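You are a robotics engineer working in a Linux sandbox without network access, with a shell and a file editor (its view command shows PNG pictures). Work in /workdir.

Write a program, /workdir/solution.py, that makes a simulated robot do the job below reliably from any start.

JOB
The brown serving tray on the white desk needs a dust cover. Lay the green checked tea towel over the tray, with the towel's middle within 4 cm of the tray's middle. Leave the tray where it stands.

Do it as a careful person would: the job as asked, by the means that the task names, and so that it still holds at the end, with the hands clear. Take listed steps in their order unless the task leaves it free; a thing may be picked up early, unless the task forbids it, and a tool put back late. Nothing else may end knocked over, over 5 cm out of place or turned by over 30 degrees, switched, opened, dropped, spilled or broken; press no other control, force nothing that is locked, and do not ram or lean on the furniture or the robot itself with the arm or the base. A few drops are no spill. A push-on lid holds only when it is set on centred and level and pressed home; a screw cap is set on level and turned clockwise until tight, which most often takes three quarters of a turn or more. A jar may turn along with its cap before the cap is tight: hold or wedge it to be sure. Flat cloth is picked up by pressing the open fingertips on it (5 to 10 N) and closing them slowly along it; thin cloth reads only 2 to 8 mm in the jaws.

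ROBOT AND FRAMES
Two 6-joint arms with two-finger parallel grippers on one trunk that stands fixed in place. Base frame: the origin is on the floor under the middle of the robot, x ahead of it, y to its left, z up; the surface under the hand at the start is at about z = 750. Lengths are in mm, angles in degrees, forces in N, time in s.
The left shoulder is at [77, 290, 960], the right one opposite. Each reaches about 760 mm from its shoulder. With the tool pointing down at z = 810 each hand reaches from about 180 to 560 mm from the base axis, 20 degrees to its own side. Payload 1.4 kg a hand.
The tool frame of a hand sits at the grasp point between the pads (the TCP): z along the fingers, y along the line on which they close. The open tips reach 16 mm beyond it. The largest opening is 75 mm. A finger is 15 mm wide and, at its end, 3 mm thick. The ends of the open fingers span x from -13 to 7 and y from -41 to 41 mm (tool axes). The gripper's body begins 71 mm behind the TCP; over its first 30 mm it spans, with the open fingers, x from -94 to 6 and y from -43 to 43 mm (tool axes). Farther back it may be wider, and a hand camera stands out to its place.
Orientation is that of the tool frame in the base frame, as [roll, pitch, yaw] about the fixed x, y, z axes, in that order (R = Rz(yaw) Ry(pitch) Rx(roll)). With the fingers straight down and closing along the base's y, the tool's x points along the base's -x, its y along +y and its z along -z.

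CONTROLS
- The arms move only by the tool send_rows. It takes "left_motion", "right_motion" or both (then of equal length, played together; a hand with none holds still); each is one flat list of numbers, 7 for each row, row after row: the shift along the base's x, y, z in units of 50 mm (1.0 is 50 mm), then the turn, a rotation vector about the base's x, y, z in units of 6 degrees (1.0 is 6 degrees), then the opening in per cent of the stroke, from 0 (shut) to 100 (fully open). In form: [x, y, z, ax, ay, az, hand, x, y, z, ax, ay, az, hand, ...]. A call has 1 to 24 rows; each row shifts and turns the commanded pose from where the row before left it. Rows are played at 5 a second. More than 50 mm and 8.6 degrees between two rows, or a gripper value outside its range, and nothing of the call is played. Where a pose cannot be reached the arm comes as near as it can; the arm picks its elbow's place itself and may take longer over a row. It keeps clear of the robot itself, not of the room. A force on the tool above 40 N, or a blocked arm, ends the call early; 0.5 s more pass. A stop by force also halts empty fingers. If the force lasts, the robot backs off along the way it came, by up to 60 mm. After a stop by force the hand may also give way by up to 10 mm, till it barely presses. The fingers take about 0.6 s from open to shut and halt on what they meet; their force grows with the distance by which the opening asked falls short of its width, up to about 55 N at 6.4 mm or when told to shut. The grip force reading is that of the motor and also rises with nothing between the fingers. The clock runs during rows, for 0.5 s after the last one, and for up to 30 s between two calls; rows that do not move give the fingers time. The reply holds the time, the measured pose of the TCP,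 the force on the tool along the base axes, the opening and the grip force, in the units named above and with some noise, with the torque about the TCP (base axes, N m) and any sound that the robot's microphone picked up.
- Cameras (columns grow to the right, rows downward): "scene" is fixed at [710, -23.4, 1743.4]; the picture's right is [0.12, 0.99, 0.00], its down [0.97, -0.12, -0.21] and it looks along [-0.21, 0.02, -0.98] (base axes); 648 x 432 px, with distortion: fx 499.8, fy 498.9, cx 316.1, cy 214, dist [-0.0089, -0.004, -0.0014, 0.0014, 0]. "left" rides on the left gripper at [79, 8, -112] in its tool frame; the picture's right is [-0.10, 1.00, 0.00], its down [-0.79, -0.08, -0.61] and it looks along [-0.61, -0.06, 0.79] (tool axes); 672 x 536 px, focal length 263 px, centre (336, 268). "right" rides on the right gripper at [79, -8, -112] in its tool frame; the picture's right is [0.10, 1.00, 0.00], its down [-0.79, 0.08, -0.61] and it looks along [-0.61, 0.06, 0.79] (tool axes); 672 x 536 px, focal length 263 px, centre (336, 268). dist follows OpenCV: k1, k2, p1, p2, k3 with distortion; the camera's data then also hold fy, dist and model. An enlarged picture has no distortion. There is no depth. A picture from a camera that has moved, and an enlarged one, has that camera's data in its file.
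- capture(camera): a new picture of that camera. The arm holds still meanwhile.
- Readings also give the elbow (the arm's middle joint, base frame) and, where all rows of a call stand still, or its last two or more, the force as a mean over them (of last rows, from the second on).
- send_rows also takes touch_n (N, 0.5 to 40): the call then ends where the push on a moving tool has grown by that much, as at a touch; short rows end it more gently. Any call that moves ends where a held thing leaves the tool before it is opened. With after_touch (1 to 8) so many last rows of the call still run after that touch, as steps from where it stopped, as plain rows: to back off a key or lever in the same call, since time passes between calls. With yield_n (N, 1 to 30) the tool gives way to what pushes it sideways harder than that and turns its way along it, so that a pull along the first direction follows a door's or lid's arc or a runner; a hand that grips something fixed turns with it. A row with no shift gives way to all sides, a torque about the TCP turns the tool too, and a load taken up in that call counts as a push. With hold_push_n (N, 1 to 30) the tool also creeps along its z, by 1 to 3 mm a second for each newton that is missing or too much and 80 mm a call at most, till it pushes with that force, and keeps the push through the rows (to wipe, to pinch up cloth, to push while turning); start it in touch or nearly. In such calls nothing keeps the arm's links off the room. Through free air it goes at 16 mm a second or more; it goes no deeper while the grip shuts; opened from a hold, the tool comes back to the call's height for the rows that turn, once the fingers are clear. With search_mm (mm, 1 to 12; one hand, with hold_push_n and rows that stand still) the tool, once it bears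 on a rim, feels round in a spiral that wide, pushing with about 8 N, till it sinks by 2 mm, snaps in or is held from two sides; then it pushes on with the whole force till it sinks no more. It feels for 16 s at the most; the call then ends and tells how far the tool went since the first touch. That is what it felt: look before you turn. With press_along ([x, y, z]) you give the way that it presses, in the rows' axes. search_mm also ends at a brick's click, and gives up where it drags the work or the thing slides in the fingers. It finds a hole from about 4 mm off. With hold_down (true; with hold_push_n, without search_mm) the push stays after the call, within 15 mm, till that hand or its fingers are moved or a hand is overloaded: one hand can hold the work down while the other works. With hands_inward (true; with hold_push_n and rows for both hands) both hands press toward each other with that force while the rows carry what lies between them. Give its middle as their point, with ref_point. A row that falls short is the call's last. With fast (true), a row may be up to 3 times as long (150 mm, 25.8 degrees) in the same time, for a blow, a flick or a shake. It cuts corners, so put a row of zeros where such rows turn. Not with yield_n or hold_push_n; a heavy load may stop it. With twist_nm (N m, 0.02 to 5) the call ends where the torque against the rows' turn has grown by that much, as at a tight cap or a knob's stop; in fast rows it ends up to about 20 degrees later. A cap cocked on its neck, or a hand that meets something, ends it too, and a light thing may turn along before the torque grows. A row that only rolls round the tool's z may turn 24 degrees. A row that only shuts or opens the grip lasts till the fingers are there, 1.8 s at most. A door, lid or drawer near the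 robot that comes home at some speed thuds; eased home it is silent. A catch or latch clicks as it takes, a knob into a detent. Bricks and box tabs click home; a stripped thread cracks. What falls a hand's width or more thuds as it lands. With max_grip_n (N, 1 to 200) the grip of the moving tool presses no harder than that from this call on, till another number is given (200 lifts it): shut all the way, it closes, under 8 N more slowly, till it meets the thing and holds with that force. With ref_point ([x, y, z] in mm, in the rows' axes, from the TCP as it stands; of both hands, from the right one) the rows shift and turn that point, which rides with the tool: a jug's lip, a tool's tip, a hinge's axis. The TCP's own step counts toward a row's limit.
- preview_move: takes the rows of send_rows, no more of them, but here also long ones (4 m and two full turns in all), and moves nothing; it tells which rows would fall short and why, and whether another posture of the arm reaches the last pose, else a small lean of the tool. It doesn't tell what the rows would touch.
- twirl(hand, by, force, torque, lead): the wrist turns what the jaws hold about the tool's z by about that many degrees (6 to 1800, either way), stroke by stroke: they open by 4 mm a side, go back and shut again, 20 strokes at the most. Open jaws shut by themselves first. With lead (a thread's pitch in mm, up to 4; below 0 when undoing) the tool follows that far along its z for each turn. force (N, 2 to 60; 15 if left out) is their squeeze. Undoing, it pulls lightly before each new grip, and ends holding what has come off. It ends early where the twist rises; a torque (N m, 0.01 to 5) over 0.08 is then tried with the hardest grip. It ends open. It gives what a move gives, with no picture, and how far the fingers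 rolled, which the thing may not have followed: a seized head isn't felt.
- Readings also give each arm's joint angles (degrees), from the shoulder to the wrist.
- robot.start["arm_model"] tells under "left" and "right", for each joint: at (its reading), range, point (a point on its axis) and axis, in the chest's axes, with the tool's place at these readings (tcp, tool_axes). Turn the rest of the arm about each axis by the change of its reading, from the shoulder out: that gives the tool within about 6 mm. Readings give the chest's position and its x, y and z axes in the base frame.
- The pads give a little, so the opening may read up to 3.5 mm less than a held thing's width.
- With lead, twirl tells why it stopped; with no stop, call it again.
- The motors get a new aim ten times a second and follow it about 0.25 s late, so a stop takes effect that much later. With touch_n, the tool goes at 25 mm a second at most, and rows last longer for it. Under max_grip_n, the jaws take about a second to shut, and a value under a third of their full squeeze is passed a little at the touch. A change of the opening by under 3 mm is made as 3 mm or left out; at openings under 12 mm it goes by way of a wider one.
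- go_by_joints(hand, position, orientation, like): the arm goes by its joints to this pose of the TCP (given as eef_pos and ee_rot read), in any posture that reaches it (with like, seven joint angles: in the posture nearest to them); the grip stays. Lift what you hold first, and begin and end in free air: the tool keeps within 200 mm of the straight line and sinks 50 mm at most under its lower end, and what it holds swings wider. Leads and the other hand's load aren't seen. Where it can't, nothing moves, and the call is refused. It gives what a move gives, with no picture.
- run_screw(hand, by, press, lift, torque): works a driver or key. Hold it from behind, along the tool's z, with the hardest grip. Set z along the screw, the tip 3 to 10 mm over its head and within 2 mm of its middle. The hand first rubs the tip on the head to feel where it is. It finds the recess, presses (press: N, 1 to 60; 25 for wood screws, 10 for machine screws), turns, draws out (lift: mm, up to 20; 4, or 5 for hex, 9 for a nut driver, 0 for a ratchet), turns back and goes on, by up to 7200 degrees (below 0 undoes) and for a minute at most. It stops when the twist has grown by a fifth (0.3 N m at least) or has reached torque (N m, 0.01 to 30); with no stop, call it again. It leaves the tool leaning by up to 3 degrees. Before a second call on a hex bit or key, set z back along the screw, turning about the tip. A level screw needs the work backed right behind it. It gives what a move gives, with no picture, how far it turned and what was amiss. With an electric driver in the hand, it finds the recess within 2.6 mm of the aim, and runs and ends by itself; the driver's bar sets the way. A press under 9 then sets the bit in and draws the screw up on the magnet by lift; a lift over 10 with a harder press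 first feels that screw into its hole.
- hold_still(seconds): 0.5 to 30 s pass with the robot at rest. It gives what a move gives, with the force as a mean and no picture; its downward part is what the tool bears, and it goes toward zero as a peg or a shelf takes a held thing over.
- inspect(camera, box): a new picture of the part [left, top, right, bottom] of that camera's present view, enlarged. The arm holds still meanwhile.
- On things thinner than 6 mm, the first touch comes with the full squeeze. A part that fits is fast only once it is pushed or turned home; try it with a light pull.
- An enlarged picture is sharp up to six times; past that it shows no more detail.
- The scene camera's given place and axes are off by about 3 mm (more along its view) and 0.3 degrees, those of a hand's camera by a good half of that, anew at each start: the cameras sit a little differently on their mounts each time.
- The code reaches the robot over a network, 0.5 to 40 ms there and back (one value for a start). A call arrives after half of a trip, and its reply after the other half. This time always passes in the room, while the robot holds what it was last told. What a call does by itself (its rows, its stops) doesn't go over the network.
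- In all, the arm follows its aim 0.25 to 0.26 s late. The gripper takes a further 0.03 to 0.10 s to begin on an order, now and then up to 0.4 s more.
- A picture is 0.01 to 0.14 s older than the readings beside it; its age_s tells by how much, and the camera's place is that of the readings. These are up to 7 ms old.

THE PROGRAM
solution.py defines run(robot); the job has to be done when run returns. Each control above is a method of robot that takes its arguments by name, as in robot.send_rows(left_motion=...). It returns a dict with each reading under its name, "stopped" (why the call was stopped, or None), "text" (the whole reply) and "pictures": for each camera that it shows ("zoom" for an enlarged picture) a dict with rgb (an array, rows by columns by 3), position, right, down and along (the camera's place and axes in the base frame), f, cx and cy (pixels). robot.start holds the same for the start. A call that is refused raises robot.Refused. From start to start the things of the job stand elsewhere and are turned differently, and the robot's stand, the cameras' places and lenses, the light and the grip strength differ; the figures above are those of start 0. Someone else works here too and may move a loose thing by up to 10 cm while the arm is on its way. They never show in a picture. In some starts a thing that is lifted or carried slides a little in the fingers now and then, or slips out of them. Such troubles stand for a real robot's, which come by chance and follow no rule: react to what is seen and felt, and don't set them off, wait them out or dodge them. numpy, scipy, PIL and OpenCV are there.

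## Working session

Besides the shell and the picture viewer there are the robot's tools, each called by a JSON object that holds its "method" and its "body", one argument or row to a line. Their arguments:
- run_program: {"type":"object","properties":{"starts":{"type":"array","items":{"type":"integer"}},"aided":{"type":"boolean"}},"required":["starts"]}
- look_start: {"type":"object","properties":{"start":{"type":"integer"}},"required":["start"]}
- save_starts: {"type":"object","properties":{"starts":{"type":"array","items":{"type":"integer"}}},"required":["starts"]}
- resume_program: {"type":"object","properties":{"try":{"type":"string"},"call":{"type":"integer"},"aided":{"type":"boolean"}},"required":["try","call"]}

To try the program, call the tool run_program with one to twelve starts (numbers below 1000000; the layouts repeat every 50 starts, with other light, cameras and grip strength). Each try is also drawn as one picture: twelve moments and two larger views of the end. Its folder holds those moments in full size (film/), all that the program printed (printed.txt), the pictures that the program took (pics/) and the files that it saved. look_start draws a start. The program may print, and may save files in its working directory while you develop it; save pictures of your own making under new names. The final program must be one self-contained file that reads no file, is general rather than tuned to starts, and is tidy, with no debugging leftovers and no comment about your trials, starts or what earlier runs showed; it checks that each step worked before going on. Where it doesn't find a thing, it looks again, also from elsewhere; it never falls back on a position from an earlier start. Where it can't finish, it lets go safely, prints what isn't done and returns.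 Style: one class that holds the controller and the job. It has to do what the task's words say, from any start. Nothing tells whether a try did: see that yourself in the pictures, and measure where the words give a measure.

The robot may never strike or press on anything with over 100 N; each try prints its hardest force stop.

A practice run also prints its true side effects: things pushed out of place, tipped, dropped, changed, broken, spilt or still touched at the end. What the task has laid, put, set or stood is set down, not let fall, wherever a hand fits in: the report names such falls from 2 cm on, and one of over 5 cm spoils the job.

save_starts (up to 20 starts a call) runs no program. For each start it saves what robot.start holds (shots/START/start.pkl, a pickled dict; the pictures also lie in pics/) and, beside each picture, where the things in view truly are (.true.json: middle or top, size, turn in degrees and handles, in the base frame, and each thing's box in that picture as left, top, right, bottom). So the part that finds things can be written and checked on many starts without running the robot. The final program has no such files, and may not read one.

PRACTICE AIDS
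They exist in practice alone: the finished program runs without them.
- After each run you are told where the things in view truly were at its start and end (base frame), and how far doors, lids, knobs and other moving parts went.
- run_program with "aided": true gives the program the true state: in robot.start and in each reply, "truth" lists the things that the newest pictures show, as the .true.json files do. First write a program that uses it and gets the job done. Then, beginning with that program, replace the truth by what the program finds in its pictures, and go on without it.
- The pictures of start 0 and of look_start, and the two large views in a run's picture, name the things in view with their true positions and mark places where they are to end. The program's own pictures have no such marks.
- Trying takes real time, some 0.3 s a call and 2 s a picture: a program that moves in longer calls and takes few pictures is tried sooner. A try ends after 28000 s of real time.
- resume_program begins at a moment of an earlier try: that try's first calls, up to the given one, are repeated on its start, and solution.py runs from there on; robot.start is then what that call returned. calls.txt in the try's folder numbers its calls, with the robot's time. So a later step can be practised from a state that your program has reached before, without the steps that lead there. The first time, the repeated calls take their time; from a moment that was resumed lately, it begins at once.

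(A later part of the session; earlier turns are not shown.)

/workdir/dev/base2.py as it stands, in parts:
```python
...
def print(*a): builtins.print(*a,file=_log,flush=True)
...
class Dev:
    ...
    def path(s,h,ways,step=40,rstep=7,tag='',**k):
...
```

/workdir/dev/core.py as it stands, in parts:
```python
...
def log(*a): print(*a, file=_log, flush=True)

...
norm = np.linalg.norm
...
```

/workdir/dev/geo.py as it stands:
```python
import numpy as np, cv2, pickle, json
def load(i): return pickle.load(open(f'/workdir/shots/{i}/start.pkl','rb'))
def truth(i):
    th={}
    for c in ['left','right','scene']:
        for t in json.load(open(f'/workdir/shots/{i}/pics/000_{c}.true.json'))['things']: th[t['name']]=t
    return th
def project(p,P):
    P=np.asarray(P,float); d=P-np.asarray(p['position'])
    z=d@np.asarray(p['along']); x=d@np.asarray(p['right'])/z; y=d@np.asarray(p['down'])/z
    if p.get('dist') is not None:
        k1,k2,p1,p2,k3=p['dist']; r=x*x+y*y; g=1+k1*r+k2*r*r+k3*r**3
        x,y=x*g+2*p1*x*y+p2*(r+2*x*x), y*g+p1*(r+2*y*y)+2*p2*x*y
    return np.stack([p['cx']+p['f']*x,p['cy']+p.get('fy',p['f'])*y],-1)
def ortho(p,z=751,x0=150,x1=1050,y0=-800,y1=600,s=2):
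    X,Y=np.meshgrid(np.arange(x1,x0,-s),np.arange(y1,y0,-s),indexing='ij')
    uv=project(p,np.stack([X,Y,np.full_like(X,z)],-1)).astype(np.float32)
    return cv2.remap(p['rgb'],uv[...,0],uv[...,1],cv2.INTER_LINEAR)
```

```bash
cd /workdir
cat > dev/job.py <<'E'
"""Lay a tea towel over a serving tray.

Both hands pinch up two neighbouring corners of the towel, let it hang flat between
them and lower it along a slope, so that it unrolls over the tray.
Lengths are in mm and angles in degrees, in the base frame.
"""
import math
from collections import namedtuple

import cv2
import numpy as np
from numpy.linalg import norm
from scipy.spatial.transform import Rotation

HANDS = ("left", "right")
SIDE = {"left": 1, "right": -1}
OTHER = {"left": "right", "right": "left"}
BASE = {"left": np.array([60.0, 300.0]), "right": np.array([60.0, -300.0])}  # first joints' axes
SHOULDER_Z, UPPER_ARM, FOREARM = 960.0, 264.0, 252.0
PINCH_REACH, CARRY_REACH, ARM_GAP = 605.0, 745.0, 175.0

DESK_Z, RIM_Z, RELEASE_Z = 750.0, 772.0, 810.0
TOWEL_SIZE = (418.0, 296.0)
TRAY_SIZE, TRAY_ROUNDING = (300.0, 210.0), 45.0

PINCH_OPENING = 70  # per cent of the stroke
HELD_WIDTH = 0.6    # jaws that read less than this are empty

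CELL = 2.5          # the desk is mapped in square cells of this size
GRID = np.stack(np.meshgrid(np.arange(100, 1000, CELL), np.arange(-800, 700, CELL), indexing="ij"), -1)
UNSEEN, BARE, PALE, GREEN, BROWN, VIVID = range(6)

Fit = namedtuple("Fit", "place angle match seen")
Corner = namedtuple("Corner", "place inward")  # inward: heading of its bisector
Plan = namedtuple("Plan", "score way width length heading start end slack")


class Trouble(Exception):
    """A step did not work."""


def ray(angle):
    return np.array([math.cos(math.radians(angle)), math.sin(math.radians(angle))])


def heading(vector):
    return math.degrees(math.atan2(vector[1], vector[0]))


def wrap(angle, period=360):
    return (angle + period / 2) % period - period / 2


def bearing(hand, point):
    return heading(point[:2] - BASE[hand])


def radius(hand, points):
    return norm(np.asarray(points)[..., :2] - BASE[hand], axis=-1)


def segment_distance(points, a, b):
    share = np.clip(np.sum((points - a) * (b - a), -1) / np.sum((b - a) ** 2, -1), 0, 1)
    return norm(a + share[..., None] * (b - a) - points, axis=-1)


def arm_gap(left, right):
    """How near, seen from above, each hand comes to the other arm."""
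    return np.minimum(segment_distance(left, BASE["right"], right), segment_distance(right, BASE["left"], left))


def box_distance(u, v, size, rounding=0.0):
    """Signed distance from a rectangle with rounded corners, in its own axes."""
    du, dv = abs(u) - size[0] / 2 + rounding, abs(v) - size[1] / 2 + rounding
    return np.hypot(np.maximum(du, 0), np.maximum(dv, 0)) + np.minimum(np.maximum(du, dv), 0) - rounding


def morph(mask, operation, size):
    cells = int(size / CELL) | 1
    disc = cv2.getStructuringElement(cv2.MORPH_ELLIPSE, (cells, cells))
    return cv2.morphologyEx(mask.astype(np.uint8), operation, disc) > 0


class TowelOverTray:
    def __init__(self, robot):
        self.robot = robot
        self.state = dict(robot.start)
        self.opening = {hand: 100 for hand in HANDS}
        self.holding = {}  # hand: its yaw less the heading of the corner it holds
        self.views = []
        self.tray = None
        self.wall = None

    # ------------------------------------------------------------ arm geometry

    @staticmethod
    def strain(hand, point, attitude):
        """Above zero where the pose stretches or folds the arm too far."""
        x_axis, _, z_axis = attitude.as_matrix().T
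        wrist = point - 44 * x_axis - 166.3 * z_axis
        pitch = math.atan2(z_axis[:2] @ ray(bearing(hand, wrist)), z_axis[2]) % (2 * math.pi)
        out = radius(hand, wrist) - 20 - 74 * math.sin(pitch)
        up = wrist[2] - SHOULDER_Z - 74 * math.cos(pitch)
        stretch = math.hypot(out, up)
        elbow = math.acos(np.clip((stretch ** 2 - UPPER_ARM ** 2 - FOREARM ** 2) / (2 * UPPER_ARM * FOREARM), -1, 1))
        shoulder = math.atan2(out, up) - math.atan2(FOREARM * math.sin(elbow), UPPER_ARM + FOREARM * math.cos(elbow))
        bend = math.degrees(pitch - shoulder - elbow) - 13.75
        return max(stretch - 503, 215 - stretch, abs(bend) - 83)

    def pose(self, hand, place, z, tilt, roll=0.0, skew=0.0, most=90):
        """A pose whose fingers lean outward by the reachable tilt nearest to the one asked.

        roll turns the tool about its fingers; skew turns it about the vertical.
        """
        point = np.array([*place, z], float)
        tried = []
        for lean in sorted(range(-20, int(most) + 1, 2), key=lambda t: abs(t - tilt)):
            attitude = Rotation.from_euler("ZYZ", [bearing(hand, point) + skew, 180 - lean, -roll], degrees=True)
            tried.append((self.strain(hand, point, attitude), attitude))
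            if tried[-1][0] <= 0:
                break
        return point, min(tried, key=lambda t: t[0])[1]

    def where(self, hand):
        return (np.array(self.state[hand + "_eef_pos"], float),
                Rotation.from_euler("xyz", self.state[hand + "_ee_rot"], degrees=True))

    def tilt(self, hand):
        return math.degrees(math.acos(-self.where(hand)[1].as_matrix()[2, 2]))

    # ------------------------------------------------------------------ motion

    def send(self, rows, **options):
        motions = {hand + "_motion": np.ravel(r).astype(float).tolist() for hand, r in rows.items()}
        reply = self.robot.send_rows(**motions, **options)
        self.state.update(reply)
        return reply

    def move(self, *stages, step=40):
        """Take the hands through stages of {hand: pose}, starting from where they are read."""
        poses = {hand: self.where(hand) for hand in stages[0]}
        rows = {hand: [] for hand in poses}
        for stage in stages:
            changes = {hand: (stage[hand][0] - point, (stage[hand][1] * attitude.inv()).as_rotvec(degrees=True))
                       for hand, (point, attitude) in poses.items()}
            count = max(1, *(math.ceil(max(norm(s) / step, norm(t) / 7)) for s, t in changes.values()))
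            for hand, (shift, turn) in changes.items():
                rows[hand] += [[*(shift / count / 50), *(turn / count / 6), self.opening[hand]]] * count
            poses = stage
        for first in range(0, len(rows[hand]), 24):
            if self.send({hand: r[first:first + 24] for hand, r in rows.items()})["stopped"]:
                break
        return max(norm(self.where(hand)[0] - point) for hand, (point, _) in poses.items())

    def go(self, *stages, step=40, within=35):
        """Move, and make sure that the hands have arrived."""
        miss = self.move(*stages, step=step)
        for _ in range(2):
            if miss > within and self.all_held():
                miss = self.move(stages[-1], step=min(step, 20))
        if not self.all_held():
            raise Trouble("the towel slipped out of the fingers")
        if miss > max(within, 35):
            raise Trouble("an arm did not get where it was sent")

    def all_held(self):
        return all(self.state[hand + "_width"] > HELD_WIDTH for hand in self.holding)

    def park(self, *hands):
        self.move({hand: self.pose(hand, (230, SIDE[hand] * 430), 1000, 10) for hand in hands})

    # ------------------------------------------------------------------ seeing

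    @staticmethod
    def project(picture, points):
        """Pixels of points in a picture; those behind the camera land outside it."""
        offset = points - np.asarray(picture["position"])
        depth = offset @ np.asarray(picture["along"])
        x, y = (offset @ np.asarray(picture[axis]) / np.maximum(depth, 1) for axis in ("right", "down"))
        outside = (depth <= 1) | (np.hypot(x, y) > 2)
        if picture.get("dist") is not None:
            k1, k2, p1, p2, k3 = picture["dist"]
            r = x * x + y * y
            gain = 1 + k1 * r + k2 * r ** 2 + k3 * r ** 3
            x, y = x * gain + 2 * p1 * x * y + p2 * (r + 2 * x * x), y * gain + p1 * (r + 2 * y * y) + 2 * p2 * x * y
        pixels = np.stack([picture["cx"] + picture["f"] * x, picture["cy"] + picture.get("fy", picture["f"]) * y], -1)
        pixels[outside] = -100
        return pixels.astype(np.float32)

    def from_above(self, picture, image, z, outside=0.0):
        """An image redrawn on the desk's grid, true for things at height z."""
        pixels = self.project(picture, np.dstack([GRID, np.full(GRID.shape[:2], z)]))
        return cv2.remap(image, pixels, None, cv2.INTER_NEAREST, borderValue=(outside,) * 4)

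    def arm_mask(self, picture):
        """The pixels of the scene picture that the arms may hide."""
        mask = np.zeros(picture["rgb"].shape[:2], np.uint8)
        for hand in HANDS:
            point, attitude = self.where(hand)
            wrist = point + attitude.apply([-44, 0, -166])
            joints = np.array([[*BASE[hand], SHOULDER_Z], self.state[hand + "_elbow"], wrist + [0, 0, 50]])
            for a, b in zip(joints, joints[1:]):
                for centre in np.linspace(a, b, 12):
                    size = 50 * picture["f"] / norm(centre - picture["position"])
                    pixel = self.project(picture, centre[None])[0]
                    cv2.circle(mask, (int(pixel[0]), int(pixel[1])), int(size), 1, -1)
        return mask > 0

    def classify(self, picture, camera):
        """Label each pixel by its colour relative to the white desk."""
        level = np.log(cv2.GaussianBlur(picture["rgb"].astype(np.float32), (0, 0), 0.8) + 2)
        colour = np.dstack([level[..., 1] - level[..., 0], level[..., 1] - level[..., 2], level.mean(-1)])
        sample = self.from_above(picture, colour, DESK_Z, np.nan)[80:260, 120:500].reshape(-1, 3)
        sample = sample[np.isfinite(sample[:, 0])]
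        labels = np.full(colour.shape[:2], UNSEEN, np.uint8)
        if len(sample) < 500:
            return labels
        sample = sample[sample[:, 2] >= np.median(sample[:, 2])]
        white = np.median(sample[abs(sample[:, 1] - np.percentile(sample[:, 1], 25)) < 0.04], axis=0)
        greener, yellower, lighter = np.moveaxis(colour - white, -1, 0)
        labels[lighter > -0.9] = BARE
        labels[(yellower > 0.07) & (lighter > -0.75)] = PALE
        labels[(greener > 0.06) & (yellower > 0.11) & (lighter > -1.5)] = GREEN
        labels[(greener > 0.3) | (yellower > 0.45)] = VIVID
        labels[(greener < -0.08) & (yellower > 0.05) & (lighter > -2)] = BROWN
        if camera == "scene":
            labels[self.arm_mask(picture)] = UNSEEN
        return labels

    def look(self, camera="scene"):
        """A scene picture replaces the earlier views; a hand's picture adds to them."""
        picture = self.robot.capture(camera=camera)["pictures"][camera]
        view = (picture, self.classify(picture, camera))
        self.views = [view] if camera == "scene" else self.views + [view]

    def look_with(self, hand, place):
        """Look at a place from close by, with the camera of a free hand."""
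        reach = np.clip(radius(hand, place) - 170, 230, 400)
        spot = BASE[hand] + reach * ray(np.clip(bearing(hand, place) + 15 * SIDE[hand], -45, 45))
        self.move({hand: self.pose(hand, spot, 960, 0)})
        self.look(hand)
        self.park(hand)

    def desk_map(self, z):
        cells = np.full(GRID.shape[:2], UNSEEN, np.uint8)
        for picture, labels in self.views:
            cells = np.where(cells == UNSEEN, self.from_above(picture, labels, z), cells)
        return cells

    def towel_map(self, z=DESK_Z + 2):
        """1 on the towel, -1 off it and 0 where it isn't known."""
        cells = self.desk_map(z)
        green = (cells == GREEN) | (cells == VIVID)
        sponge = morph(morph(cells == VIVID, cv2.MORPH_OPEN, 30), cv2.MORPH_DILATE, 25)
        stripes = morph(green & ~sponge, cv2.MORPH_OPEN, 5)
        cloth = (green | (cells == PALE)) & morph(stripes, cv2.MORPH_DILATE, 70) & ~sponge
        cloth = morph(morph(cloth, cv2.MORPH_CLOSE, 15), cv2.MORPH_OPEN, 12)
        count, parts, stats, _ = cv2.connectedComponentsWithStats(cloth.astype(np.uint8))
        cloth &= stats[parts, cv2.CC_STAT_AREA] * CELL ** 2 > 2000
        return np.where(cloth, 1, np.where(cells == UNSEEN, 0, -1)).astype(np.float32)

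    def tray_map(self):
        """1 on the tray, -1 off it and 0 where it isn't known or lies under the towel."""
        cells = self.desk_map(RIM_Z - 2)
        hidden = (cells == UNSEEN) | (self.towel_map(RIM_Z - 2) > 0)
        return np.where(cells == BROWN, 1, np.where(hidden, 0, -1)).astype(np.float32)

    @staticmethod
    def fit(evidence, shape, size, angles, near=None, within=0.0):
        """The place and angle at which a shape agrees best with a map.

        shape(u, v) is 1 inside, -1 just outside and 0 elsewhere; size bounds its radius.
        """
        half = int(size / CELL)
        x, y = np.mgrid[-half:half + 1, -half:half + 1] * CELL
        allowed = np.ones(evidence.shape, bool) if near is None else norm(GRID - near, axis=-1) <= within
        rows, columns = np.nonzero(allowed)
        if not len(rows):
            return Fit(near, 0.0, 0.0, 0.0)
        top, bottom, left, right = rows.min(), rows.max() + 1, columns.min(), columns.max() + 1
        window = np.pad(evidence, half)[top:bottom + 2 * half, left:right + 2 * half]
        best = None
        for angle in angles:
            c, s = ray(angle)
            template = shape(x * c + y * s, y * c - x * s).astype(np.float32)
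            score = cv2.matchTemplate(window, template, cv2.TM_CCORR)
            score[~allowed[top:bottom, left:right]] = -np.inf
            i, j = np.unravel_index(score.argmax(), score.shape)
            if best is None or score[i, j] > best[0]:
                best = (score[i, j], i, j, angle, template)
        score, i, j, angle, template = best
        seen = np.sum(abs(template * window[i:i + 2 * half + 1, j:j + 2 * half + 1]))
        return Fit(GRID[top + i, left + j], float(angle), score / max(seen, 1), seen / abs(template).sum())

    def fit_box(self, evidence, size, rounding=0.0):
        def shape(u, v):
            distance = box_distance(u, v, size, rounding)
            return np.clip(-distance / CELL, -1, 1) * (distance < 20)

        bound = norm(size) / 2 + 25
        rough = self.fit(evidence, shape, bound, range(-90, 90, 6))
        return self.fit(evidence, shape, bound, rough.angle + np.arange(-5, 5.5), rough.place, 25)

    def fit_corner(self, guess, within=45, turn=40):
        """The towel's corner near a guess, or None where none shows."""
        def shape(u, v):
            return np.clip((u - abs(v)) / CELL, -1, 1) * (np.hypot(u - 25, v) < 55)

        found = self.fit(self.towel_map(), shape, 80, guess.inward + np.arange(-turn, turn + 1, 5), guess.place, within)
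        return Corner(found.place, found.angle) if found.match > 0.75 and found.seen > 0.6 else None

    def find_wall(self):
        """The x of the dark gap between desk and wall, or None where it is out of view."""
        picture = self.views[0][0]
        level = self.from_above(picture, np.log(picture["rgb"].astype(np.float32).mean(-1) + 2), DESK_Z, np.nan)
        level[morph((self.towel_map() > 0) | (self.desk_map(DESK_Z) == BROWN), cv2.MORPH_DILATE, 20)] = np.nan
        dips = np.minimum(level[:-16], level[16:]) - level[8:-8]
        for x, dip in zip(GRID[8:-8, 0, 0], dips):
            dip = dip[np.isfinite(dip)]
            if x > self.tray.place[0] and len(dip) > 50 and np.median(dip) > 0.25:
                return x
        return None
E
cat > dev/t_see.py <<'E'
import sys,time; sys.path.insert(0,'dev')
from geo import load,truth
from job import *
class R: pass
PAL=np.array([[0,0,0],[200,200,200],[120,230,230],[40,160,40],[30,60,150],[255,0,255]],np.uint8)
ims=[]
for i in range(50):
    r=R(); r.start=load(i); t=truth(i); j=TowelOverTray(r); p=r.start['pictures']['scene']; t0=time.time()
    j.views=[(p,j.classify(p,'scene'))]
    tw=j.fit_box(j.towel_map(),TOWEL_SIZE); tr=j.fit_box(j.tray_map(),TRAY_SIZE,45); j.tray=tr
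    c=np.array(t['tea towel']['own_corners'])[:,:2]; cs=[j.fit_corner(Corner(c[k]+[15,-10],48+90*[3,0,1,2][k])) for k in range(4)]
    w=j.find_wall()
    print(i,'tw',(tw.place-t['tea towel']['centre'][:2]).round(),round(tw.angle),round(tw.match,2),round(tw.seen,2),'tr',(tr.place-t['tray']['top'][:2]).round(),round(wrap(tr.angle-t['tray']['yaw'],180)),round(tr.match,2),round(tr.seen,2),'c',[None if q is None else int(norm(q.place-c[k])) for k,q in enumerate(cs)],'w',w and int(w-t['tea towel']['centre'][0]-300))
    im=PAL[j.desk_map(752)]; cs,_=cv2.findContours((j.towel_map()>0).astype(np.uint8),cv2.RETR_LIST,cv2.CHAIN_APPROX_SIMPLE); im=im.copy(); cv2.drawContours(im,cs,-1,(255,0,0),2)
    ims.append(cv2.resize(im,None,fx=.53,fy=.53,interpolation=cv2.INTER_AREA))
print(time.time()-t0)
cv2.imwrite('pics/m.png',np.vstack([np.hstack(ims[k:k+5]) for k in range(0,30,5)]))
E
python3 dev/t_see.py
```

```text
0 tw [-8.  4.] 3 0.99 1.0 tr [-8.  6.] 0 0.99 0.99 c [8, 11, 7, 7] w -2
1 tw [ 2. -1.] 4 0.98 0.99 tr [ 4. -0.] 0 0.99 0.91 c [5, 7, 1, 2] w 5
2 tw [-8. -1.] 3 0.96 0.79 tr [-7.  0.] 0 0.99 1.0 c [None, 27, 6, 5] w -2
3 tw [ 2. -4.] 3 0.98 1.0 tr [-0. -2.] 0 0.99 1.0 c [9, 3, 5, 4] w 5
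4 tw [0. 2.] 3 0.95 0.81 tr [1. 4.] 0 0.99 0.85 c [None, 24, 2, 2] w 2
5 tw [0. 2.] 3 0.98 0.89 tr [0. 1.] 0 0.9 0.72 c [53, 2, 2, 3] w None
6 tw [2. 4.] 3 0.98 1.0 tr [2. 4.] 1 0.99 1.0 c [6, 5, 5, 3] w 7
7 tw [-2.  4.] 3 0.99 0.92 tr [-1.  5.] 0 0.99 1.0 c [None, 3, 2, 6] w 5
8 tw [ 2. -1.] 3 0.98 0.57 tr [4. 2.] 0 0.99 0.98 c [58, 2, None, None] w 7
9 tw [ 0. -8.] 3 0.98 0.86 tr [ 0. -4.] 0 0.99 0.98 c [9, 7, 7, None] w 2
10 tw [ 5. -4.] 3 0.98 0.96 tr [ 3. -2.] 0 0.99 1.0 c [8, 10, 6, 6] w 7
11 tw [8. 4.] 4 0.99 0.92 tr [8. 8.] 2 0.98 0.81 c [9, None, 9, 10] w 15
12 tw [ 2. -1.] 3 0.99 0.73 tr [2. 3.] 0 0.99 0.98 c [5, 2, 28, None] w 7
13 tw [-2. -1.] 4 0.97 0.79 tr [ 1. -2.] 0 0.99 0.68 c [None, 3, 1, 2] w 5
14 tw [ 5. -4.] 3 0.99 0.8 tr [5. 1.] 0 0.99 0.99 c [9, 5, 36, None] w 7
15 tw [2. 4.] 3 0.99 0.97 tr [2. 6.] 0 0.99 0.98 c [33, 5, 5, 5] w 5
16 tw [ 2. -4.] 4 0.97 0.81 tr [2. 0.] 0 0.99 0.89 c [None, None, 2, 4] w 5
17 tw [ 5. -4.] 3 0.98 0.96 tr [4. 2.] -1 0.99 0.76 c [8, 5, 2, 5] w None
18 tw [2. 4.] 3 0.99 0.94 tr [2. 6.] 1 0.98 0.63 c [6, None, 2, 5] w 5
19 tw [-5.  2.] 4 0.99 0.98 tr [-0.  2.] 1 0.99 0.99 c [None, 5, 4, 9] w 0
20 tw [ 2. -4.] 3 0.98 0.95 tr [-2.  0.] -1 0.96 0.95 c [3, 58, 5, 4] w 5
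21 tw [-5. -1.] 3 0.97 0.75 tr [-4. -4.] 0 0.99 1.0 c [None, 5, 4, 3] w 0
22 tw [ 0. -4.] 3 0.98 0.72 tr [0. 5.] 0 0.98 0.97 c [3, 0, None, None] w None
23 tw [ 0. -1.] 4 0.98 0.93 tr [1. 4.] 0 0.99 0.99 c [58, 0, 1, 2] w 5
24 tw [0. 4.] 3 0.99 0.99 tr [-2.  8.] 0 0.99 1.0 c [6, 5, 5, 3] w 2
25 tw [ 2. -4.] 4 0.99 0.74 tr [0. 0.] 0 0.99 0.85 c [8, None, 2, 4] w 7
26 tw [10. -1.] 3 0.97 0.62 tr [13.  5.] 1 0.98 0.86 c [10, None, 11, None] w 17
27 tw [8. 2.] 4 0.99 1.0 tr [8. 2.] 1 0.99 0.99 c [8, 5, 9, 8] w 12
28 tw [-2. -1.] 4 0.97 0.73 tr [-2.  0.] 1 0.99 0.98 c [None, None, 3, 3] w 2
29 tw [ 0. -1.] 3 0.99 1.0 tr [ 2. -2.] 0 0.99 1.0 c [3, 2, 2, 2] w 5
30 tw [5. 2.] 4 0.97 0.74 tr [-1.  2.] 0 0.99 1.0 c [None, None, 4, 7] w 7
31 tw [2. 4.] 3 0.97 0.84 tr [-1.  2.] 0 0.99 0.99 c [None, 28, 2, 7] w 7
32 tw [0. 9.] 3 0.99 1.0 tr [-2.  6.] 0 0.99 1.0 c [10, 8, 7, 11] w 5
33 tw [-2. -1.] 3 0.99 0.91 tr [-0. -1.] 0 0.99 1.0 c [None, 5, 2, 2] w 2
34 tw [ 2. -1.] 3 0.99 0.96 tr [0. 4.] -1 0.99 0.98 c [5, 0, 1, None] w 5
35 tw [ 8. -4.] 3 0.98 0.74 tr [5. 0.] 0 1.0 0.93 c [7, 57, 6, None] w 10
36 tw [ 5. -4.] 3 0.98 0.94 tr [4. 0.] -1 0.99 1.0 c [18, 5, 4, 5] w 7
37 tw [-2.  2.] 3 0.99 0.98 tr [-2.  0.] 0 0.99 1.0 c [None, 3, 4, 0] w 2
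38 tw [ 5. -6.] 3 0.99 0.74 tr [ 6. -4.] 0 0.99 0.92 c [43, 6, 8, None] w 12
39 tw [-8. -4.] 3 0.98 0.78 tr [-8. -0.] 0 0.99 1.0 c [None, None, 8, 10] w -2
40 tw [5. 2.] 3 0.93 0.71 tr [4. 6.] 0 0.99 1.0 c [None, 7, 4, None] w 10
41 tw [ -5. -11.] 3 0.99 0.77 tr [ -6. -11.] 1 0.98 0.97 c [7, 9, 10, None] w 0
42 tw [ 5. -1.] 3 0.99 0.81 tr [6. 2.] 0 0.87 0.72 c [5, 37, 6, None] w 10
43 tw [ 5. -6.] 3 0.98 0.93 tr [ 1. -4.] -1 0.99 1.0 c [58, 6, 7, 10] w 7
44 tw [12. -4.] 3 0.98 0.66 tr [2. 1.] -1 0.99 0.67 c [13, None, 14, 15] w 20
45 tw [8. 2.] 3 0.97 0.82 tr [4. 2.] -1 0.99 1.0 c [None, 5, 6, 7] w 12
46 tw [-2.  2.] 3 0.96 0.76 tr [-2. -0.] 0 0.99 1.0 c [None, 5, 1, 5] w 5
47 tw [ 5. -1.] 3 0.99 1.0 tr [ 2. -1.] 0 0.99 1.0 c [5, 2, 4, 4] w 7
48 tw [ 0. 12.] 3 0.99 0.87 tr [-2. 10.] -1 0.99 1.0 c [None, 10, 10, 14] w 2
49 tw [ 0. -1.] 3 0.99 0.81 tr [-2. -2.] 0 0.98 0.92 c [None, 30, 2, 2] w 5
0.5758318901062012
```

View /workdir/pics/m.png

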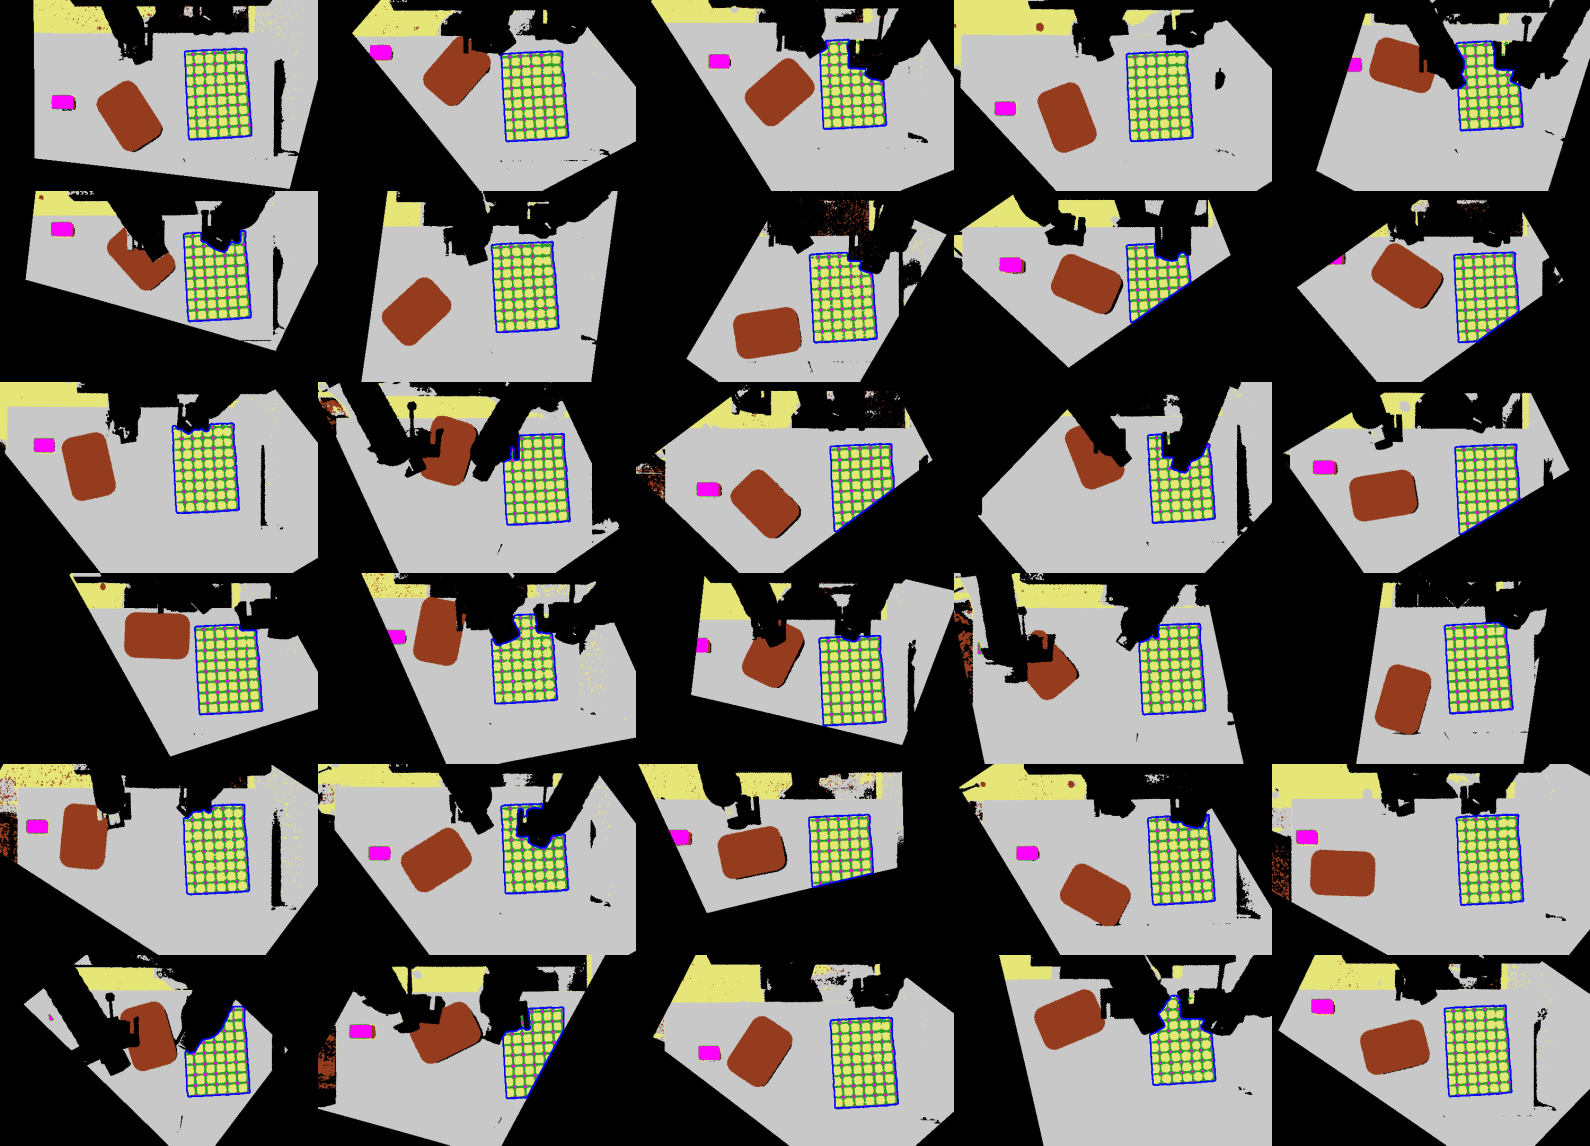

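```bash
cd /workdir; python3 - <<'E'
s=open('dev/job.py').read()
s=s.replace("found.match > 0.75 and found.seen > 0.6","found.match > 0.75 and found.seen > 0.9")
s+='''
    def find(self, name, fit, hand, place):
        """Find a thing in the scene picture; failing that, look again and from both hands."""
        for retry in (None, "scene", hand, OTHER[hand]):
            if retry == "scene":
                self.look()
            elif retry:
                self.look_with(retry, np.array(place) if retry == hand else np.array([550.0, 0.0]))
            found = fit()
            if found:
                return found
        raise Trouble(f"the {name} was not found")

    def fit_tray(self):
        found = self.fit_box(self.tray_map(), TRAY_SIZE, TRAY_ROUNDING)
        return found if found.match > 0.85 and found.seen > 0.5 else None

    def fit_towel(self):
        found = self.fit_box(self.towel_map(), TOWEL_SIZE)
        return found if found.match > 0.3 and found.seen > 0.5 else None

    def locate_corner(self, guess, hand, within=45):
        """Look for a corner anew, since the cloth may have shifted; hand is a free one."""
        self.look()
        corner = self.fit_corner(guess, within) or self.fit_corner(guess, 130)
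        if corner is None:
            self.look_with(hand, guess.place)
            corner = self.fit_corner(guess, 130)
        if corner is None:
            raise Trouble("a corner of the towel was not found")
        return corner

    # ---------------------------------------------------------------- planning

    @staticmethod
    def grip_spot(hand, corner):
        """Where to pinch a corner so that both fingers are on the cloth, and the tool's skew."""
        limit = np.interp(radius(hand, corner.place), [500, 620], [28, 10])
        skew = np.clip(wrap(corner.inward + 45 - bearing(hand, corner.place), 90), -limit, limit)
        closing = ray(bearing(hand, corner.place) + skew + 90)
        edges = ray(corner.inward - 45), ray(corner.inward + 45)
        return corner.place + sum(edge * (26 + 16 * abs(edge @ closing)) for edge in edges), skew

    @staticmethod
    def span(width):
        """How far apart the hands are when the edge between them is taut."""
        return width - 96

    def plan_lay(self, way, width, length):
        """The best heading and place for laying the towel, held by an edge of this width.

        With way 1 the hands move outward as they sink, with way -1 toward the robot.
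        """
        u, v = np.mgrid[-140:141:20, -100:101:20].reshape(2, -1)
        inside = box_distance(u, v, TRAY_SIZE, TRAY_ROUNDING) < 0
        spots = np.outer(u[inside], ray(self.tray.angle)) + np.outer(v[inside], ray(self.tray.angle + 90))
        along, across = np.mgrid[-150:51:5, -40:121:10].reshape(2, -1)
        runs = np.arange(0, length + 1, 5)
        best = None
        for angle in range(-50, 56, 5):
            ahead, aside = ray(angle), ray(angle + 90)
            ends = self.tray.place + np.outer(along + way * (length / 2 - 52), ahead) + np.outer(across, aside)
            track = ends[:, None] - way * runs[:, None] * ahead
            hands = {hand: track + SIDE[hand] * self.span(width) / 2 * aside for hand in HANDS}
            limit = np.minimum(CARRY_REACH - (60 if way < 0 else 0) + runs, CARRY_REACH + 10 - (length > 350) * 25)
            free = arm_gap(hands["left"], hands["right"]) > ARM_GAP
            for hand, points in hands.items():
                reach = radius(hand, points)
                free &= (reach > 170) & (reach < limit) & (points[..., 0] > 200) & (points[..., 0] < self.wall - 45)
            run = 5.0 * (np.cumprod(free, axis=1).sum(1) - 1)
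            short = np.maximum(length - 50 - run, 0)
            slack = np.clip(-along - 15, 0, 70) * (way > 0)
            near = along - length / 2 + 12 + slack + short * (way > 0)
            far = along + length / 2 - 12 - short * (way < 0)
            depth, breadth = spots @ ahead, spots @ aside
            margins = depth - near[:, None], far[:, None] - depth, width / 2 - 15 - abs(breadth - across[:, None])
            cover = np.prod([0.5 + 0.5 * np.tanh(m / 14) for m in margins], axis=0).mean(1)
            error = np.hypot(along + slack, across)
            score = (cover - 0.002 * error - 0.004 * np.maximum(error - 20, 0) - 0.001 * (short + slack)
                     - 0.0002 * (length - run) - 0.0004 * abs(angle - 10))
            score[run < 100] = -np.inf
            k = score.argmax()
            if best is None or score[k] > best.score:
                best = Plan(score[k], way, width, length, angle, ends[k] - way * run[k] * ahead, ends[k], slack[k])
        return best

    def choose_hold(self, towel):
        """The two corners to take, by hand, and the plan that goes with them."""
        half = np.array(TOWEL_SIZE) / 2
        corners = []
        for k, (u, v) in enumerate([(1, 1), (-1, 1), (-1, -1), (1, -1)]):
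            place = towel.place + u * half[0] * ray(towel.angle) + v * half[1] * ray(towel.angle + 90)
            guess = Corner(place, towel.angle + 225 + 90 * k)
            corners.append(self.fit_corner(guess) or guess)
        options = []
        for k in range(4):
            width, length = TOWEL_SIZE if k % 2 == 0 else TOWEL_SIZE[::-1]
            for way, pair in ((-1, (corners[k], corners[(k + 1) % 4])), (1, (corners[(k + 1) % 4], corners[k]))):
                hold = dict(zip(HANDS, pair))
                spots = {hand: self.grip_spot(hand, hold[hand])[0] for hand in HANDS}
                beyond = sorted(max(radius(hand, spots[hand]) - PINCH_REACH, 0) for hand in HANDS)
                crossed = wrap(bearing("right", spots["left"]) - bearing("right", spots["right"])) < -20
                if beyond[0] > 0 or beyond[1] > 170 or crossed or arm_gap(spots["left"], spots["right"]) < 50:
                    continue
                if min(self.tray_distance(spot) for spot in spots.values()) < 35:
                    continue
                plan = self.plan_lay(way, width, length)
                options.append((plan.score - 0.0002 * beyond[1], hold, plan))
        if not options or max(option[0] for option in options) == -np.inf:
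            raise Trouble("no two corners of the towel are within reach")
        return max(options, key=lambda option: option[0])[1:]

    def tray_distance(self, points):
        offset = points - self.tray.place
        return box_distance(offset @ ray(self.tray.angle), offset @ ray(self.tray.angle + 90), TRAY_SIZE, TRAY_ROUNDING)

    # ---------------------------------------------------------------- handling

    def touch(self, hand, place, opening, skew=0.0, tilt=0.0):
        """Bring the fingertips down onto the cloth; returns the way to press."""
        attitude = self.pose(hand, place, DESK_Z + 14, tilt, skew=skew, most=36)[1]
        fingers = attitude.as_matrix()[:, 2]
        lean = math.degrees(math.acos(-fingers[2]))
        # Leaning fingers slide outward as they are pressed down.
        point = np.array([*(place - 0.3 * lean * ray(bearing(hand, place))), DESK_Z]) - 16 * fingers
        self.opening[hand] = opening
        self.go({hand: self.pose(hand, point[:2], point[2] + 60, lean, skew=skew)})
        self.go({hand: (point + [0, 0, 7], attitude)}, step=15)
        self.go({hand: (point + [0, 0, 2], attitude)})
        way = np.array([*(-0.4 * ray(bearing(hand, place))), -1])
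        return (way / norm(way)).tolist()

    def rise(self, hand):
        """Take the push off and lift the fingertips a little."""
        point, attitude = self.where(hand)
        self.move({hand: (point + [0, 0, 55], attitude)}, step=15)

    def fetch(self, hand, corner, toward):
        """Wipe a corner that is out of reach nearer, pressing on the edge that leads to it."""
        spot = self.grip_spot(hand, corner)[0]
        edge = min((corner.inward - 45, corner.inward + 45), key=lambda a: abs(wrap(a - heading(toward - spot))))
        pull = radius(hand, spot) - PINCH_REACH + 20
        for _ in range(60):
            if radius(hand, spot) > PINCH_REACH:
                spot = spot + 5 * ray(edge)
        shift = -pull * ray(bearing(hand, spot) - 5 * SIDE[hand])
        way = self.touch(hand, spot, 25)
        count = math.ceil(pull / 10)
        upright = 0.12 * pull * np.array([*ray(bearing(hand, spot) + 90), 0])
        rows = [[0] * 6 + [25]] * 3 + [[*(shift / count / 50), 0, *(upright / count / 6), 25]] * count
        self.send({hand: rows}, hold_push_n=4, press_along=way)
        self.rise(hand)
        self.move({hand: self.pose(hand, self.where(hand)[0][:2], DESK_Z + 110, 20)})
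        self.move({hand: self.pose(hand, BASE[hand] + 300 * ray(10 * SIDE[hand]), 920, 0)})
        return self.locate_corner(Corner(corner.place + shift, corner.inward), hand, 100)

    def pinch(self, hand, corner):
        """Press the open fingers on a corner and close them along it; true if they hold it."""
        spot, skew = self.grip_spot(hand, corner)
        way = self.touch(hand, spot, PINCH_OPENING, skew, tilt=20 if OTHER[hand] in self.holding else 0)
        yaw = bearing(hand, spot) + skew
        openings = [PINCH_OPENING] * 3 + list(np.linspace(PINCH_OPENING - 5, 18, 9)) + [0, 0]
        for _ in range(3):
            self.send({hand: [[0] * 6 + [opening] for opening in openings]}, hold_push_n=7, press_along=way)
            if self.state[hand + "_width"] > HELD_WIDTH:
                break
        self.opening[hand] = 0
        self.rise(hand)
        if self.state[hand + "_width"] > HELD_WIDTH:
            self.holding[hand] = yaw - corner.inward
        return hand in self.holding

    def take(self, hand, corner, toward):
        for _ in range(5):
            if radius(hand, self.grip_spot(hand, corner)[0]) > PINCH_REACH + 10:
                corner = self.fetch(hand, corner, toward)
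            elif self.pinch(hand, corner):
                return
            else:
                self.let_go(hand)
                corner = self.locate_corner(corner, hand)
        raise Trouble("a corner of the towel could not be pinched up")

    def make_room(self, hand, other_spot, span):
        """Carry the first corner to where the other hand has room and the edge has slack."""
        point, _ = self.where(hand)
        places = point[:2] + np.mgrid[-150:151:10, -250:251:10].reshape(2, -1).T
        pair = (places, other_spot) if hand == "left" else (other_spot, places)
        score = np.minimum(arm_gap(*pair), 200) - 0.2 * norm(places - point[:2], axis=1)
        score -= 3 * np.maximum(norm(places - other_spot, axis=1) - span + 15, 0)
        score -= 3 * np.maximum(radius(hand, places) - PINCH_REACH, 0)
        place = places[score.argmax()]
        z = min(DESK_Z + 40 + 0.4 * norm(place - point[:2]), 840)
        self.go({hand: self.pose(hand, place, z, min(self.tilt(hand), 30))}, step=20)

    def pair(self, middle, z, angle, span, way, share=1.0):
        """Both hands' poses along an edge of the towel, each rolled to suit the corner it holds."""
        poses = {}
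        for hand in HANDS:
            place = middle + SIDE[hand] * span / 2 * ray(angle + 90)
            inward = angle - SIDE[hand] * (45 if way < 0 else 135)
            roll = np.clip(wrap(inward + self.holding[hand] - bearing(hand, place)), -95, 95)
            tilt = np.interp(z, [RELEASE_Z, 1050], [15, 40])
            poses[hand] = self.pose(hand, place, z, tilt, share * roll, most=np.interp(z, [RELEASE_Z, 900], [78, 95]))
        return poses

    @staticmethod
    def hang_height(plan):
        return RIM_Z + plan.length

    def hang(self, plan):
        """Raise the held edge till the towel hangs free and flat in front of the robot."""
        left, right = (self.where(hand)[0] for hand in HANDS)
        middle, span = (left + right)[:2] / 2, norm((left - right)[:2])
        angle = heading(left - right) - 90
        goal = np.array([440, np.clip(middle[1], -100, 100) / 2])
        self.go(*(self.pair(middle + share * (goal - middle),
                            np.interp(share, [0, 0.75], [max(left[2], right[2]), self.hang_height(plan)]),
                            (1 - share) * angle, span + share * (self.span(plan.width) - span), plan.way, share)
                  for share in np.linspace(0, 1, 9)[1:]), step=25)
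        return goal

    def lay(self, plan, middle):
        """Carry the hanging towel to the head of the slope and unroll it over the tray."""
        def stage(place, z, angle=plan.heading):
            return self.pair(place, z, angle, self.span(plan.width), plan.way)

        top = self.hang_height(plan)
        self.go(*(stage(middle + share * (plan.start - middle), top, share * plan.heading)
                  for share in np.linspace(0, 1, 6)[1:]), step=25)
        self.go(stage(plan.start, top))
        self.state.update(self.robot.hold_still(seconds=1.5))
        run, low = norm(plan.end - plan.start), RELEASE_Z + 1.5 * plan.slack
        first = min(top - 30, low + run)
        stages = [stage(plan.start, z) for z in np.linspace(top, first, 3)[1:]]
        for gone in np.linspace(0, run, 11)[1:]:
            stages.append(stage(plan.start + gone / run * (plan.end - plan.start), max(first - gone, low)))
        self.go(*stages, step=15)
        self.go(stage(plan.end, RELEASE_Z), step=10)

    def let_go(self, *hands):
        """Open the fingers, draw them back out of the cloth and clear the view."""
        self.holding = {hand: yaw for hand, yaw in self.holding.items() if hand not in hands}
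        self.send({hand: [[0] * 6 + [opening] for opening in (20, 35, 45, 45)] for hand in hands})
        self.opening.update({hand: 45 for hand in hands})
        back, up = {}, {}
        for hand in hands:
            point, attitude = self.where(hand)
            back[hand] = (point - 45 * attitude.as_matrix()[:, 2] + [0, 0, 30], attitude)
            reach = np.clip(radius(hand, point) - 150, 250, 450)
            up[hand] = self.pose(hand, BASE[hand] + reach * ray(bearing(hand, point) + 8 * SIDE[hand]), 980, 20)
        self.move(back, step=15)
        self.move(up)
        self.park(*hands)

    # --------------------------------------------------------------------- job

    def measure(self):
        """How far the towel's middle is from the tray's, and what share of the tray it covers."""
        evidence = self.towel_map(RIM_Z - 8)
        box = self.fit_box(evidence, np.array(TOWEL_SIZE) - 25)
        offset = GRID - box.place
        inside = box_distance(offset @ ray(box.angle), offset @ ray(box.angle + 90), np.array(TOWEL_SIZE) - 25) < 0
        cloth = (evidence > 0) | (inside & (evidence == 0))
        return GRID[cloth].mean(0) - self.tray.place, cloth[self.tray_distance(GRID) < 0].mean()

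    def transfer(self):
        towel = self.find("towel", self.fit_towel, "left", (550, 250))
        hold, plan = self.choose_hold(towel)
        first, second = sorted(HANDS, key=lambda hand: radius(hand, hold[hand].place) < PINCH_REACH + 30)
        self.take(first, hold[first], hold[second].place)
        self.make_room(first, self.grip_spot(second, hold[second])[0], self.span(plan.width))
        self.take(second, self.locate_corner(hold[second], second), self.where(first)[0][:2])
        middle = self.hang(plan)
        self.look()
        self.tray = self.fit_tray() or self.tray
        self.lay(self.plan_lay(plan.way, plan.width, plan.length), middle)
        self.let_go(*HANDS)

    def run(self):
        self.park(*HANDS)
        self.look()
        self.tray = self.find("tray", self.fit_tray, "right", (550, -250))
        self.wall = self.find_wall() or max(GRID[(self.towel_map() > 0) | (self.tray_distance(GRID) < 0), 0]) + 30
        self.transfer()
        self.look()
        error, cover = self.measure()
        print(f"The towel's middle is {norm(error):.0f} mm from the tray's and {cover:.0%} of the tray is covered.")


def run(robot):
    TowelOverTray(robot).run()
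'''
open('dev/job.py','w').write(s)
E
cat > dev/dbg.py <<'E'


# ---- development logging
import sys, traceback
np.set_printoptions(suppress=True, precision=1, linewidth=200)
_log = open('log.txt', 'w')
def log(*a): print(*a, file=_log, flush=True)
class Spy:
    def __init__(s, r): s.r = r; s.start = r.start; s.truth = {t['name']: t for t in r.start.get('truth', [])}
    def __getattr__(s, n):
        def f(**k):
            r = getattr(s.r, n)(**k)
            if n == 'send_rows':
                for l in r['text'].split('\n'):
                    if not l.startswith(('left_', 'right_', 'chest', 'clock', 'left joints', 'right joints', 'stops so')) and l.strip(): log('  NOTE', l[:200])
            if n == 'capture':
                for t in r.get('truth', []) or []:
                    s.truth[t['name']] = t
                    if t['name'] == 'tea towel': log('   towel', np.array(t['centre'], int).tolist(), np.array(t['own_corners'], int).tolist(), 'open', t['lies_open'])
            return r
        return f
class Dbg(TowelOverTray):
    def show(s, tag, h, goal=None):
        L = s.state; p, R = s.where(h)
        log(f"{tag} t={L['clock']} {h[0]} {p.round()} {'' if goal is None else 'err=%s' % (p-goal[0]).round()} F={np.round(L[h+'_wrist_force'])} w={L[h+'_width']} gf={L[h+'_finger_force']} tilt={s.tilt(h):.0f}")
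    def move(s, *st, **k):
        r = super().move(*st, **k); f = sys._getframe(1)
        if f.f_code.co_name == 'go': f = f.f_back
        for h in st[-1]: s.show(' ' + f.f_code.co_name, h, st[-1][h])
        return r
    def send(s, rows, **k):
        r = super().send(rows, **k)
        if k:
            for h in rows: s.show('PRESS', h)
        return r
    def plan_lay(s, *a):
        p = super().plan_lay(*a); log('plan', round(p.score, 3), p.way, p.width, 'n', p.heading, p.start.round(), p.end.round(), 'run', round(norm(p.start - p.end)), 'slack', p.slack); s.last_plan = p; return p
    def locate_corner(s, g, *a):
        c = super().locate_corner(g, *a); t = s.robot.truth.get('tea towel')
        log('corner', c.place, round(c.inward), 'guess', g.place.round(), round(g.inward), '' if not t else 'off %d' % min(norm(np.array(t['own_corners'])[:, :2] - c.place, axis=1))); return c
    def measure(s):
        e, c = super().measure(); t = s.robot.truth; x = ''
        if t:
            te = np.array(t['tea towel']['centre'][:2]) - t['tray']['top'][:2]; p = getattr(s, 'last_plan', None)
            x = f"true {te.round()} |{norm(te):.0f}| open {t['tea towel']['lies_open']}" + ('' if p is None else f" way {p.way} w {p.width} n {p.heading} al/ac {(te@ray(p.heading)):.0f},{(te@ray(p.heading+90)):.0f}")
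        log('RESULT seen', e.round(), 'cover', round(c, 3), x); return e, c
def run(robot):
    try: Dbg(Spy(robot)).run()
    except Trouble as e: log('TROUBLE', e)
E
cat > dev/t_plan.py <<'E'
import sys,time; sys.path.insert(0,'dev')
from geo import load,truth
from job import *
class R: pass
for i in range(50):
    r=R(); r.start=load(i); t=truth(i); j=TowelOverTray(r); t0=time.time()
    j.tray=Fit(np.array(t['tray']['top'][:2]),t['tray']['yaw'],1,1); c=np.array(t['tea towel']['centre'][:2]); j.wall=c[0]+305
    j.fit_corner=lambda *a:None
    h,p=j.choose_hold(Fit(c,3.,1,1))
    C=p.end-p.way*(p.length/2-52)*ray(p.heading)
    print(i,j.tray.place,round(wrap(j.tray.angle,180)),'SL'[int(p.width>300)],p.way,'n',p.heading,'sc %.2f'%p.score,'off',(C-j.tray.place).round(),'run',round(norm(p.end-p.start)),p.slack,end=' | ' if i%2==0 else '\n')
print(time.time()-t0)
E
python3 dev/t_plan.py
```

```text
0 [ 655. -194.] 33 L 1 n 10 sc 0.92 off [0. 0.] run 295 0 | 1 [ 434. -147.] -41 L 1 n 40 sc 0.98 off [0. 0.] run 265 0
2 [ 542. -125.] -49 L -1 n 30 sc 0.98 off [0. 0.] run 250 0 | 3 [ 653. -265.] 21 L 1 n 20 sc 0.91 off [0. 0.] run 295 0
4 [ 404. -186.] 74 L -1 n -10 sc 0.99 off [0. 0.] run 295 0 | 5 [ 407. -136.] 42 S -1 n 25 sc 0.98 off [0. 0.] run 415 0
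6 [ 663. -342.] -48 L 1 n 25 sc 0.89 off [-27.  10.] run 295 5 | 7 [ 766. -185.] -81 L 1 n 10 sc 0.54 off [-89.  15.] run 295 70
8 [ 538. -172.] 67 L 1 n -15 sc 0.99 off [0. 0.] run 295 0 | 9 [ 502. -156.] 56 L 1 n -25 sc 0.98 off [0. 0.] run 295 0
10 [ 497. -380.] 13 L -1 n 15 sc 0.91 off [0. 0.] run 295 0 | 11 [ 415. -185.] -16 S -1 n -5 sc 0.98 off [0. 0.] run 400 0
12 [ 673. -188.] 45 L 1 n 10 sc 0.91 off [-5. -1.] run 295 0 | 13 [ 439. -135.] 21 S -1 n 15 sc 0.99 off [0. 0.] run 415 0
14 [ 630. -271.] -81 L 1 n 15 sc 1.00 off [0. 0.] run 295 0 | 15 [396. -68.] 88 L 1 n 5 sc 0.99 off [0. 0.] run 275 0
16 [ 375. -230.] -11 S -1 n 5 sc 0.99 off [0. 0.] run 415 0 | 17 [ 473. -154.] -26 S 1 n -20 sc 0.98 off [-0.  0.] run 410 0
18 [ 531. -376.] 39 L 1 n 10 sc 0.92 off [0. 0.] run 295 0 | 19 [ 693. -185.] -17 L 1 n 10 sc 0.86 off [-21.   6.] run 295 5
20 [ 445. -400.] -5 L -1 n 10 sc 0.92 off [0. 0.] run 295 0 | 21 [ 556. -239.] -58 L -1 n 20 sc 0.98 off [0. 0.] run 250 0
22 [ 522. -255.] -78 L 1 n 10 sc 1.00 off [0. 0.] run 295 0 | 23 [ 714. -136.] 61 L 1 n 10 sc 0.85 off [-34.  -6.] run 295 20
24 [ 617. -470.] 88 L 1 n 25 sc 0.38 off [-38.  70.] run 215 0 | 25 [477. -95.] 16 S -1 n 10 sc 1.00 off [0. 0.] run 415 0
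26 [ 457. -195.] -64 L 1 n 20 sc 0.99 off [0. 0.] run 295 0 | 27 [ 550. -217.] -34 L 1 n 35 sc 0.97 off [0. 0.] run 295 0
28 [ 404. -258.] -68 S -1 n 5 sc 0.90 off [0. 0.] run 405 0 | 29 [ 536. -218.] -76 L 1 n 10 sc 1.00 off [0. 0.] run 295 0
30 [ 491. -260.] 88 L 1 n 5 sc 1.00 off [0. 0.] run 295 0 | 31 [ 536. -150.] -40 L 1 n 40 sc 0.98 off [0. 0.] run 295 0
32 [ 527. -449.] 11 L 1 n 15 sc 0.80 off [-8. 29.] run 250 0 | 33 [ 503. -244.] 85 L 1 n 5 sc 0.99 off [0. 0.] run 295 0
34 [ 482. -251.] -20 S 1 n 5 sc 0.97 off [0. 0.] run 415 0 | 35 [ 435. -228.] 47 L 1 n -25 sc 0.96 off [0. 0.] run 245 0
36 [ 561. -315.] -5 L 1 n 10 sc 0.92 off [0. 0.] run 295 0 | 37 [ 689. -138.] -71 L 1 n 10 sc 0.97 off [-10.  -2.] run 295 0
38 [ 434. -116.] -82 L 1 n 10 sc 1.00 off [0. 0.] run 295 0 | 39 [ 498. -202.] -3 S -1 n 10 sc 0.98 off [0. 0.] run 370 0
40 [ 596. -178.] -32 S 1 n 15 sc 0.89 off [-19.  -5.] run 415 5 | 41 [ 608. -194.] 39 S 1 n 20 sc 0.89 off [-32.  -1.] run 355 15
42 [ 477. -237.] 20 S -1 n 10 sc 0.99 off [0. 0.] run 370 0 | 43 [644. -94.] 66 L 1 n -5 sc 0.98 off [0. 0.] run 295 0
44 [ 395. -211.] -47 L 1 n 15 sc 0.96 off [0. 0.] run 250 0 | 45 [ 591. -275.] -22 L 1 n 30 sc 0.94 off [0. 0.] run 295 0
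46 [ 570. -227.] -7 S 1 n 15 sc 0.92 off [-17.   6.] run 375 0 | 47 [ 503. -224.] 75 L 1 n -5 sc 0.99 off [0. 0.] run 295 0
48 [ 707. -243.] -72 L 1 n 15 sc 0.84 off [-44.   9.] run 295 25 | 49 [ 374. -196.] 40 S -1 n 10 sc 0.96 off [0. 0.] run 415 0
0.7813506126403809
```

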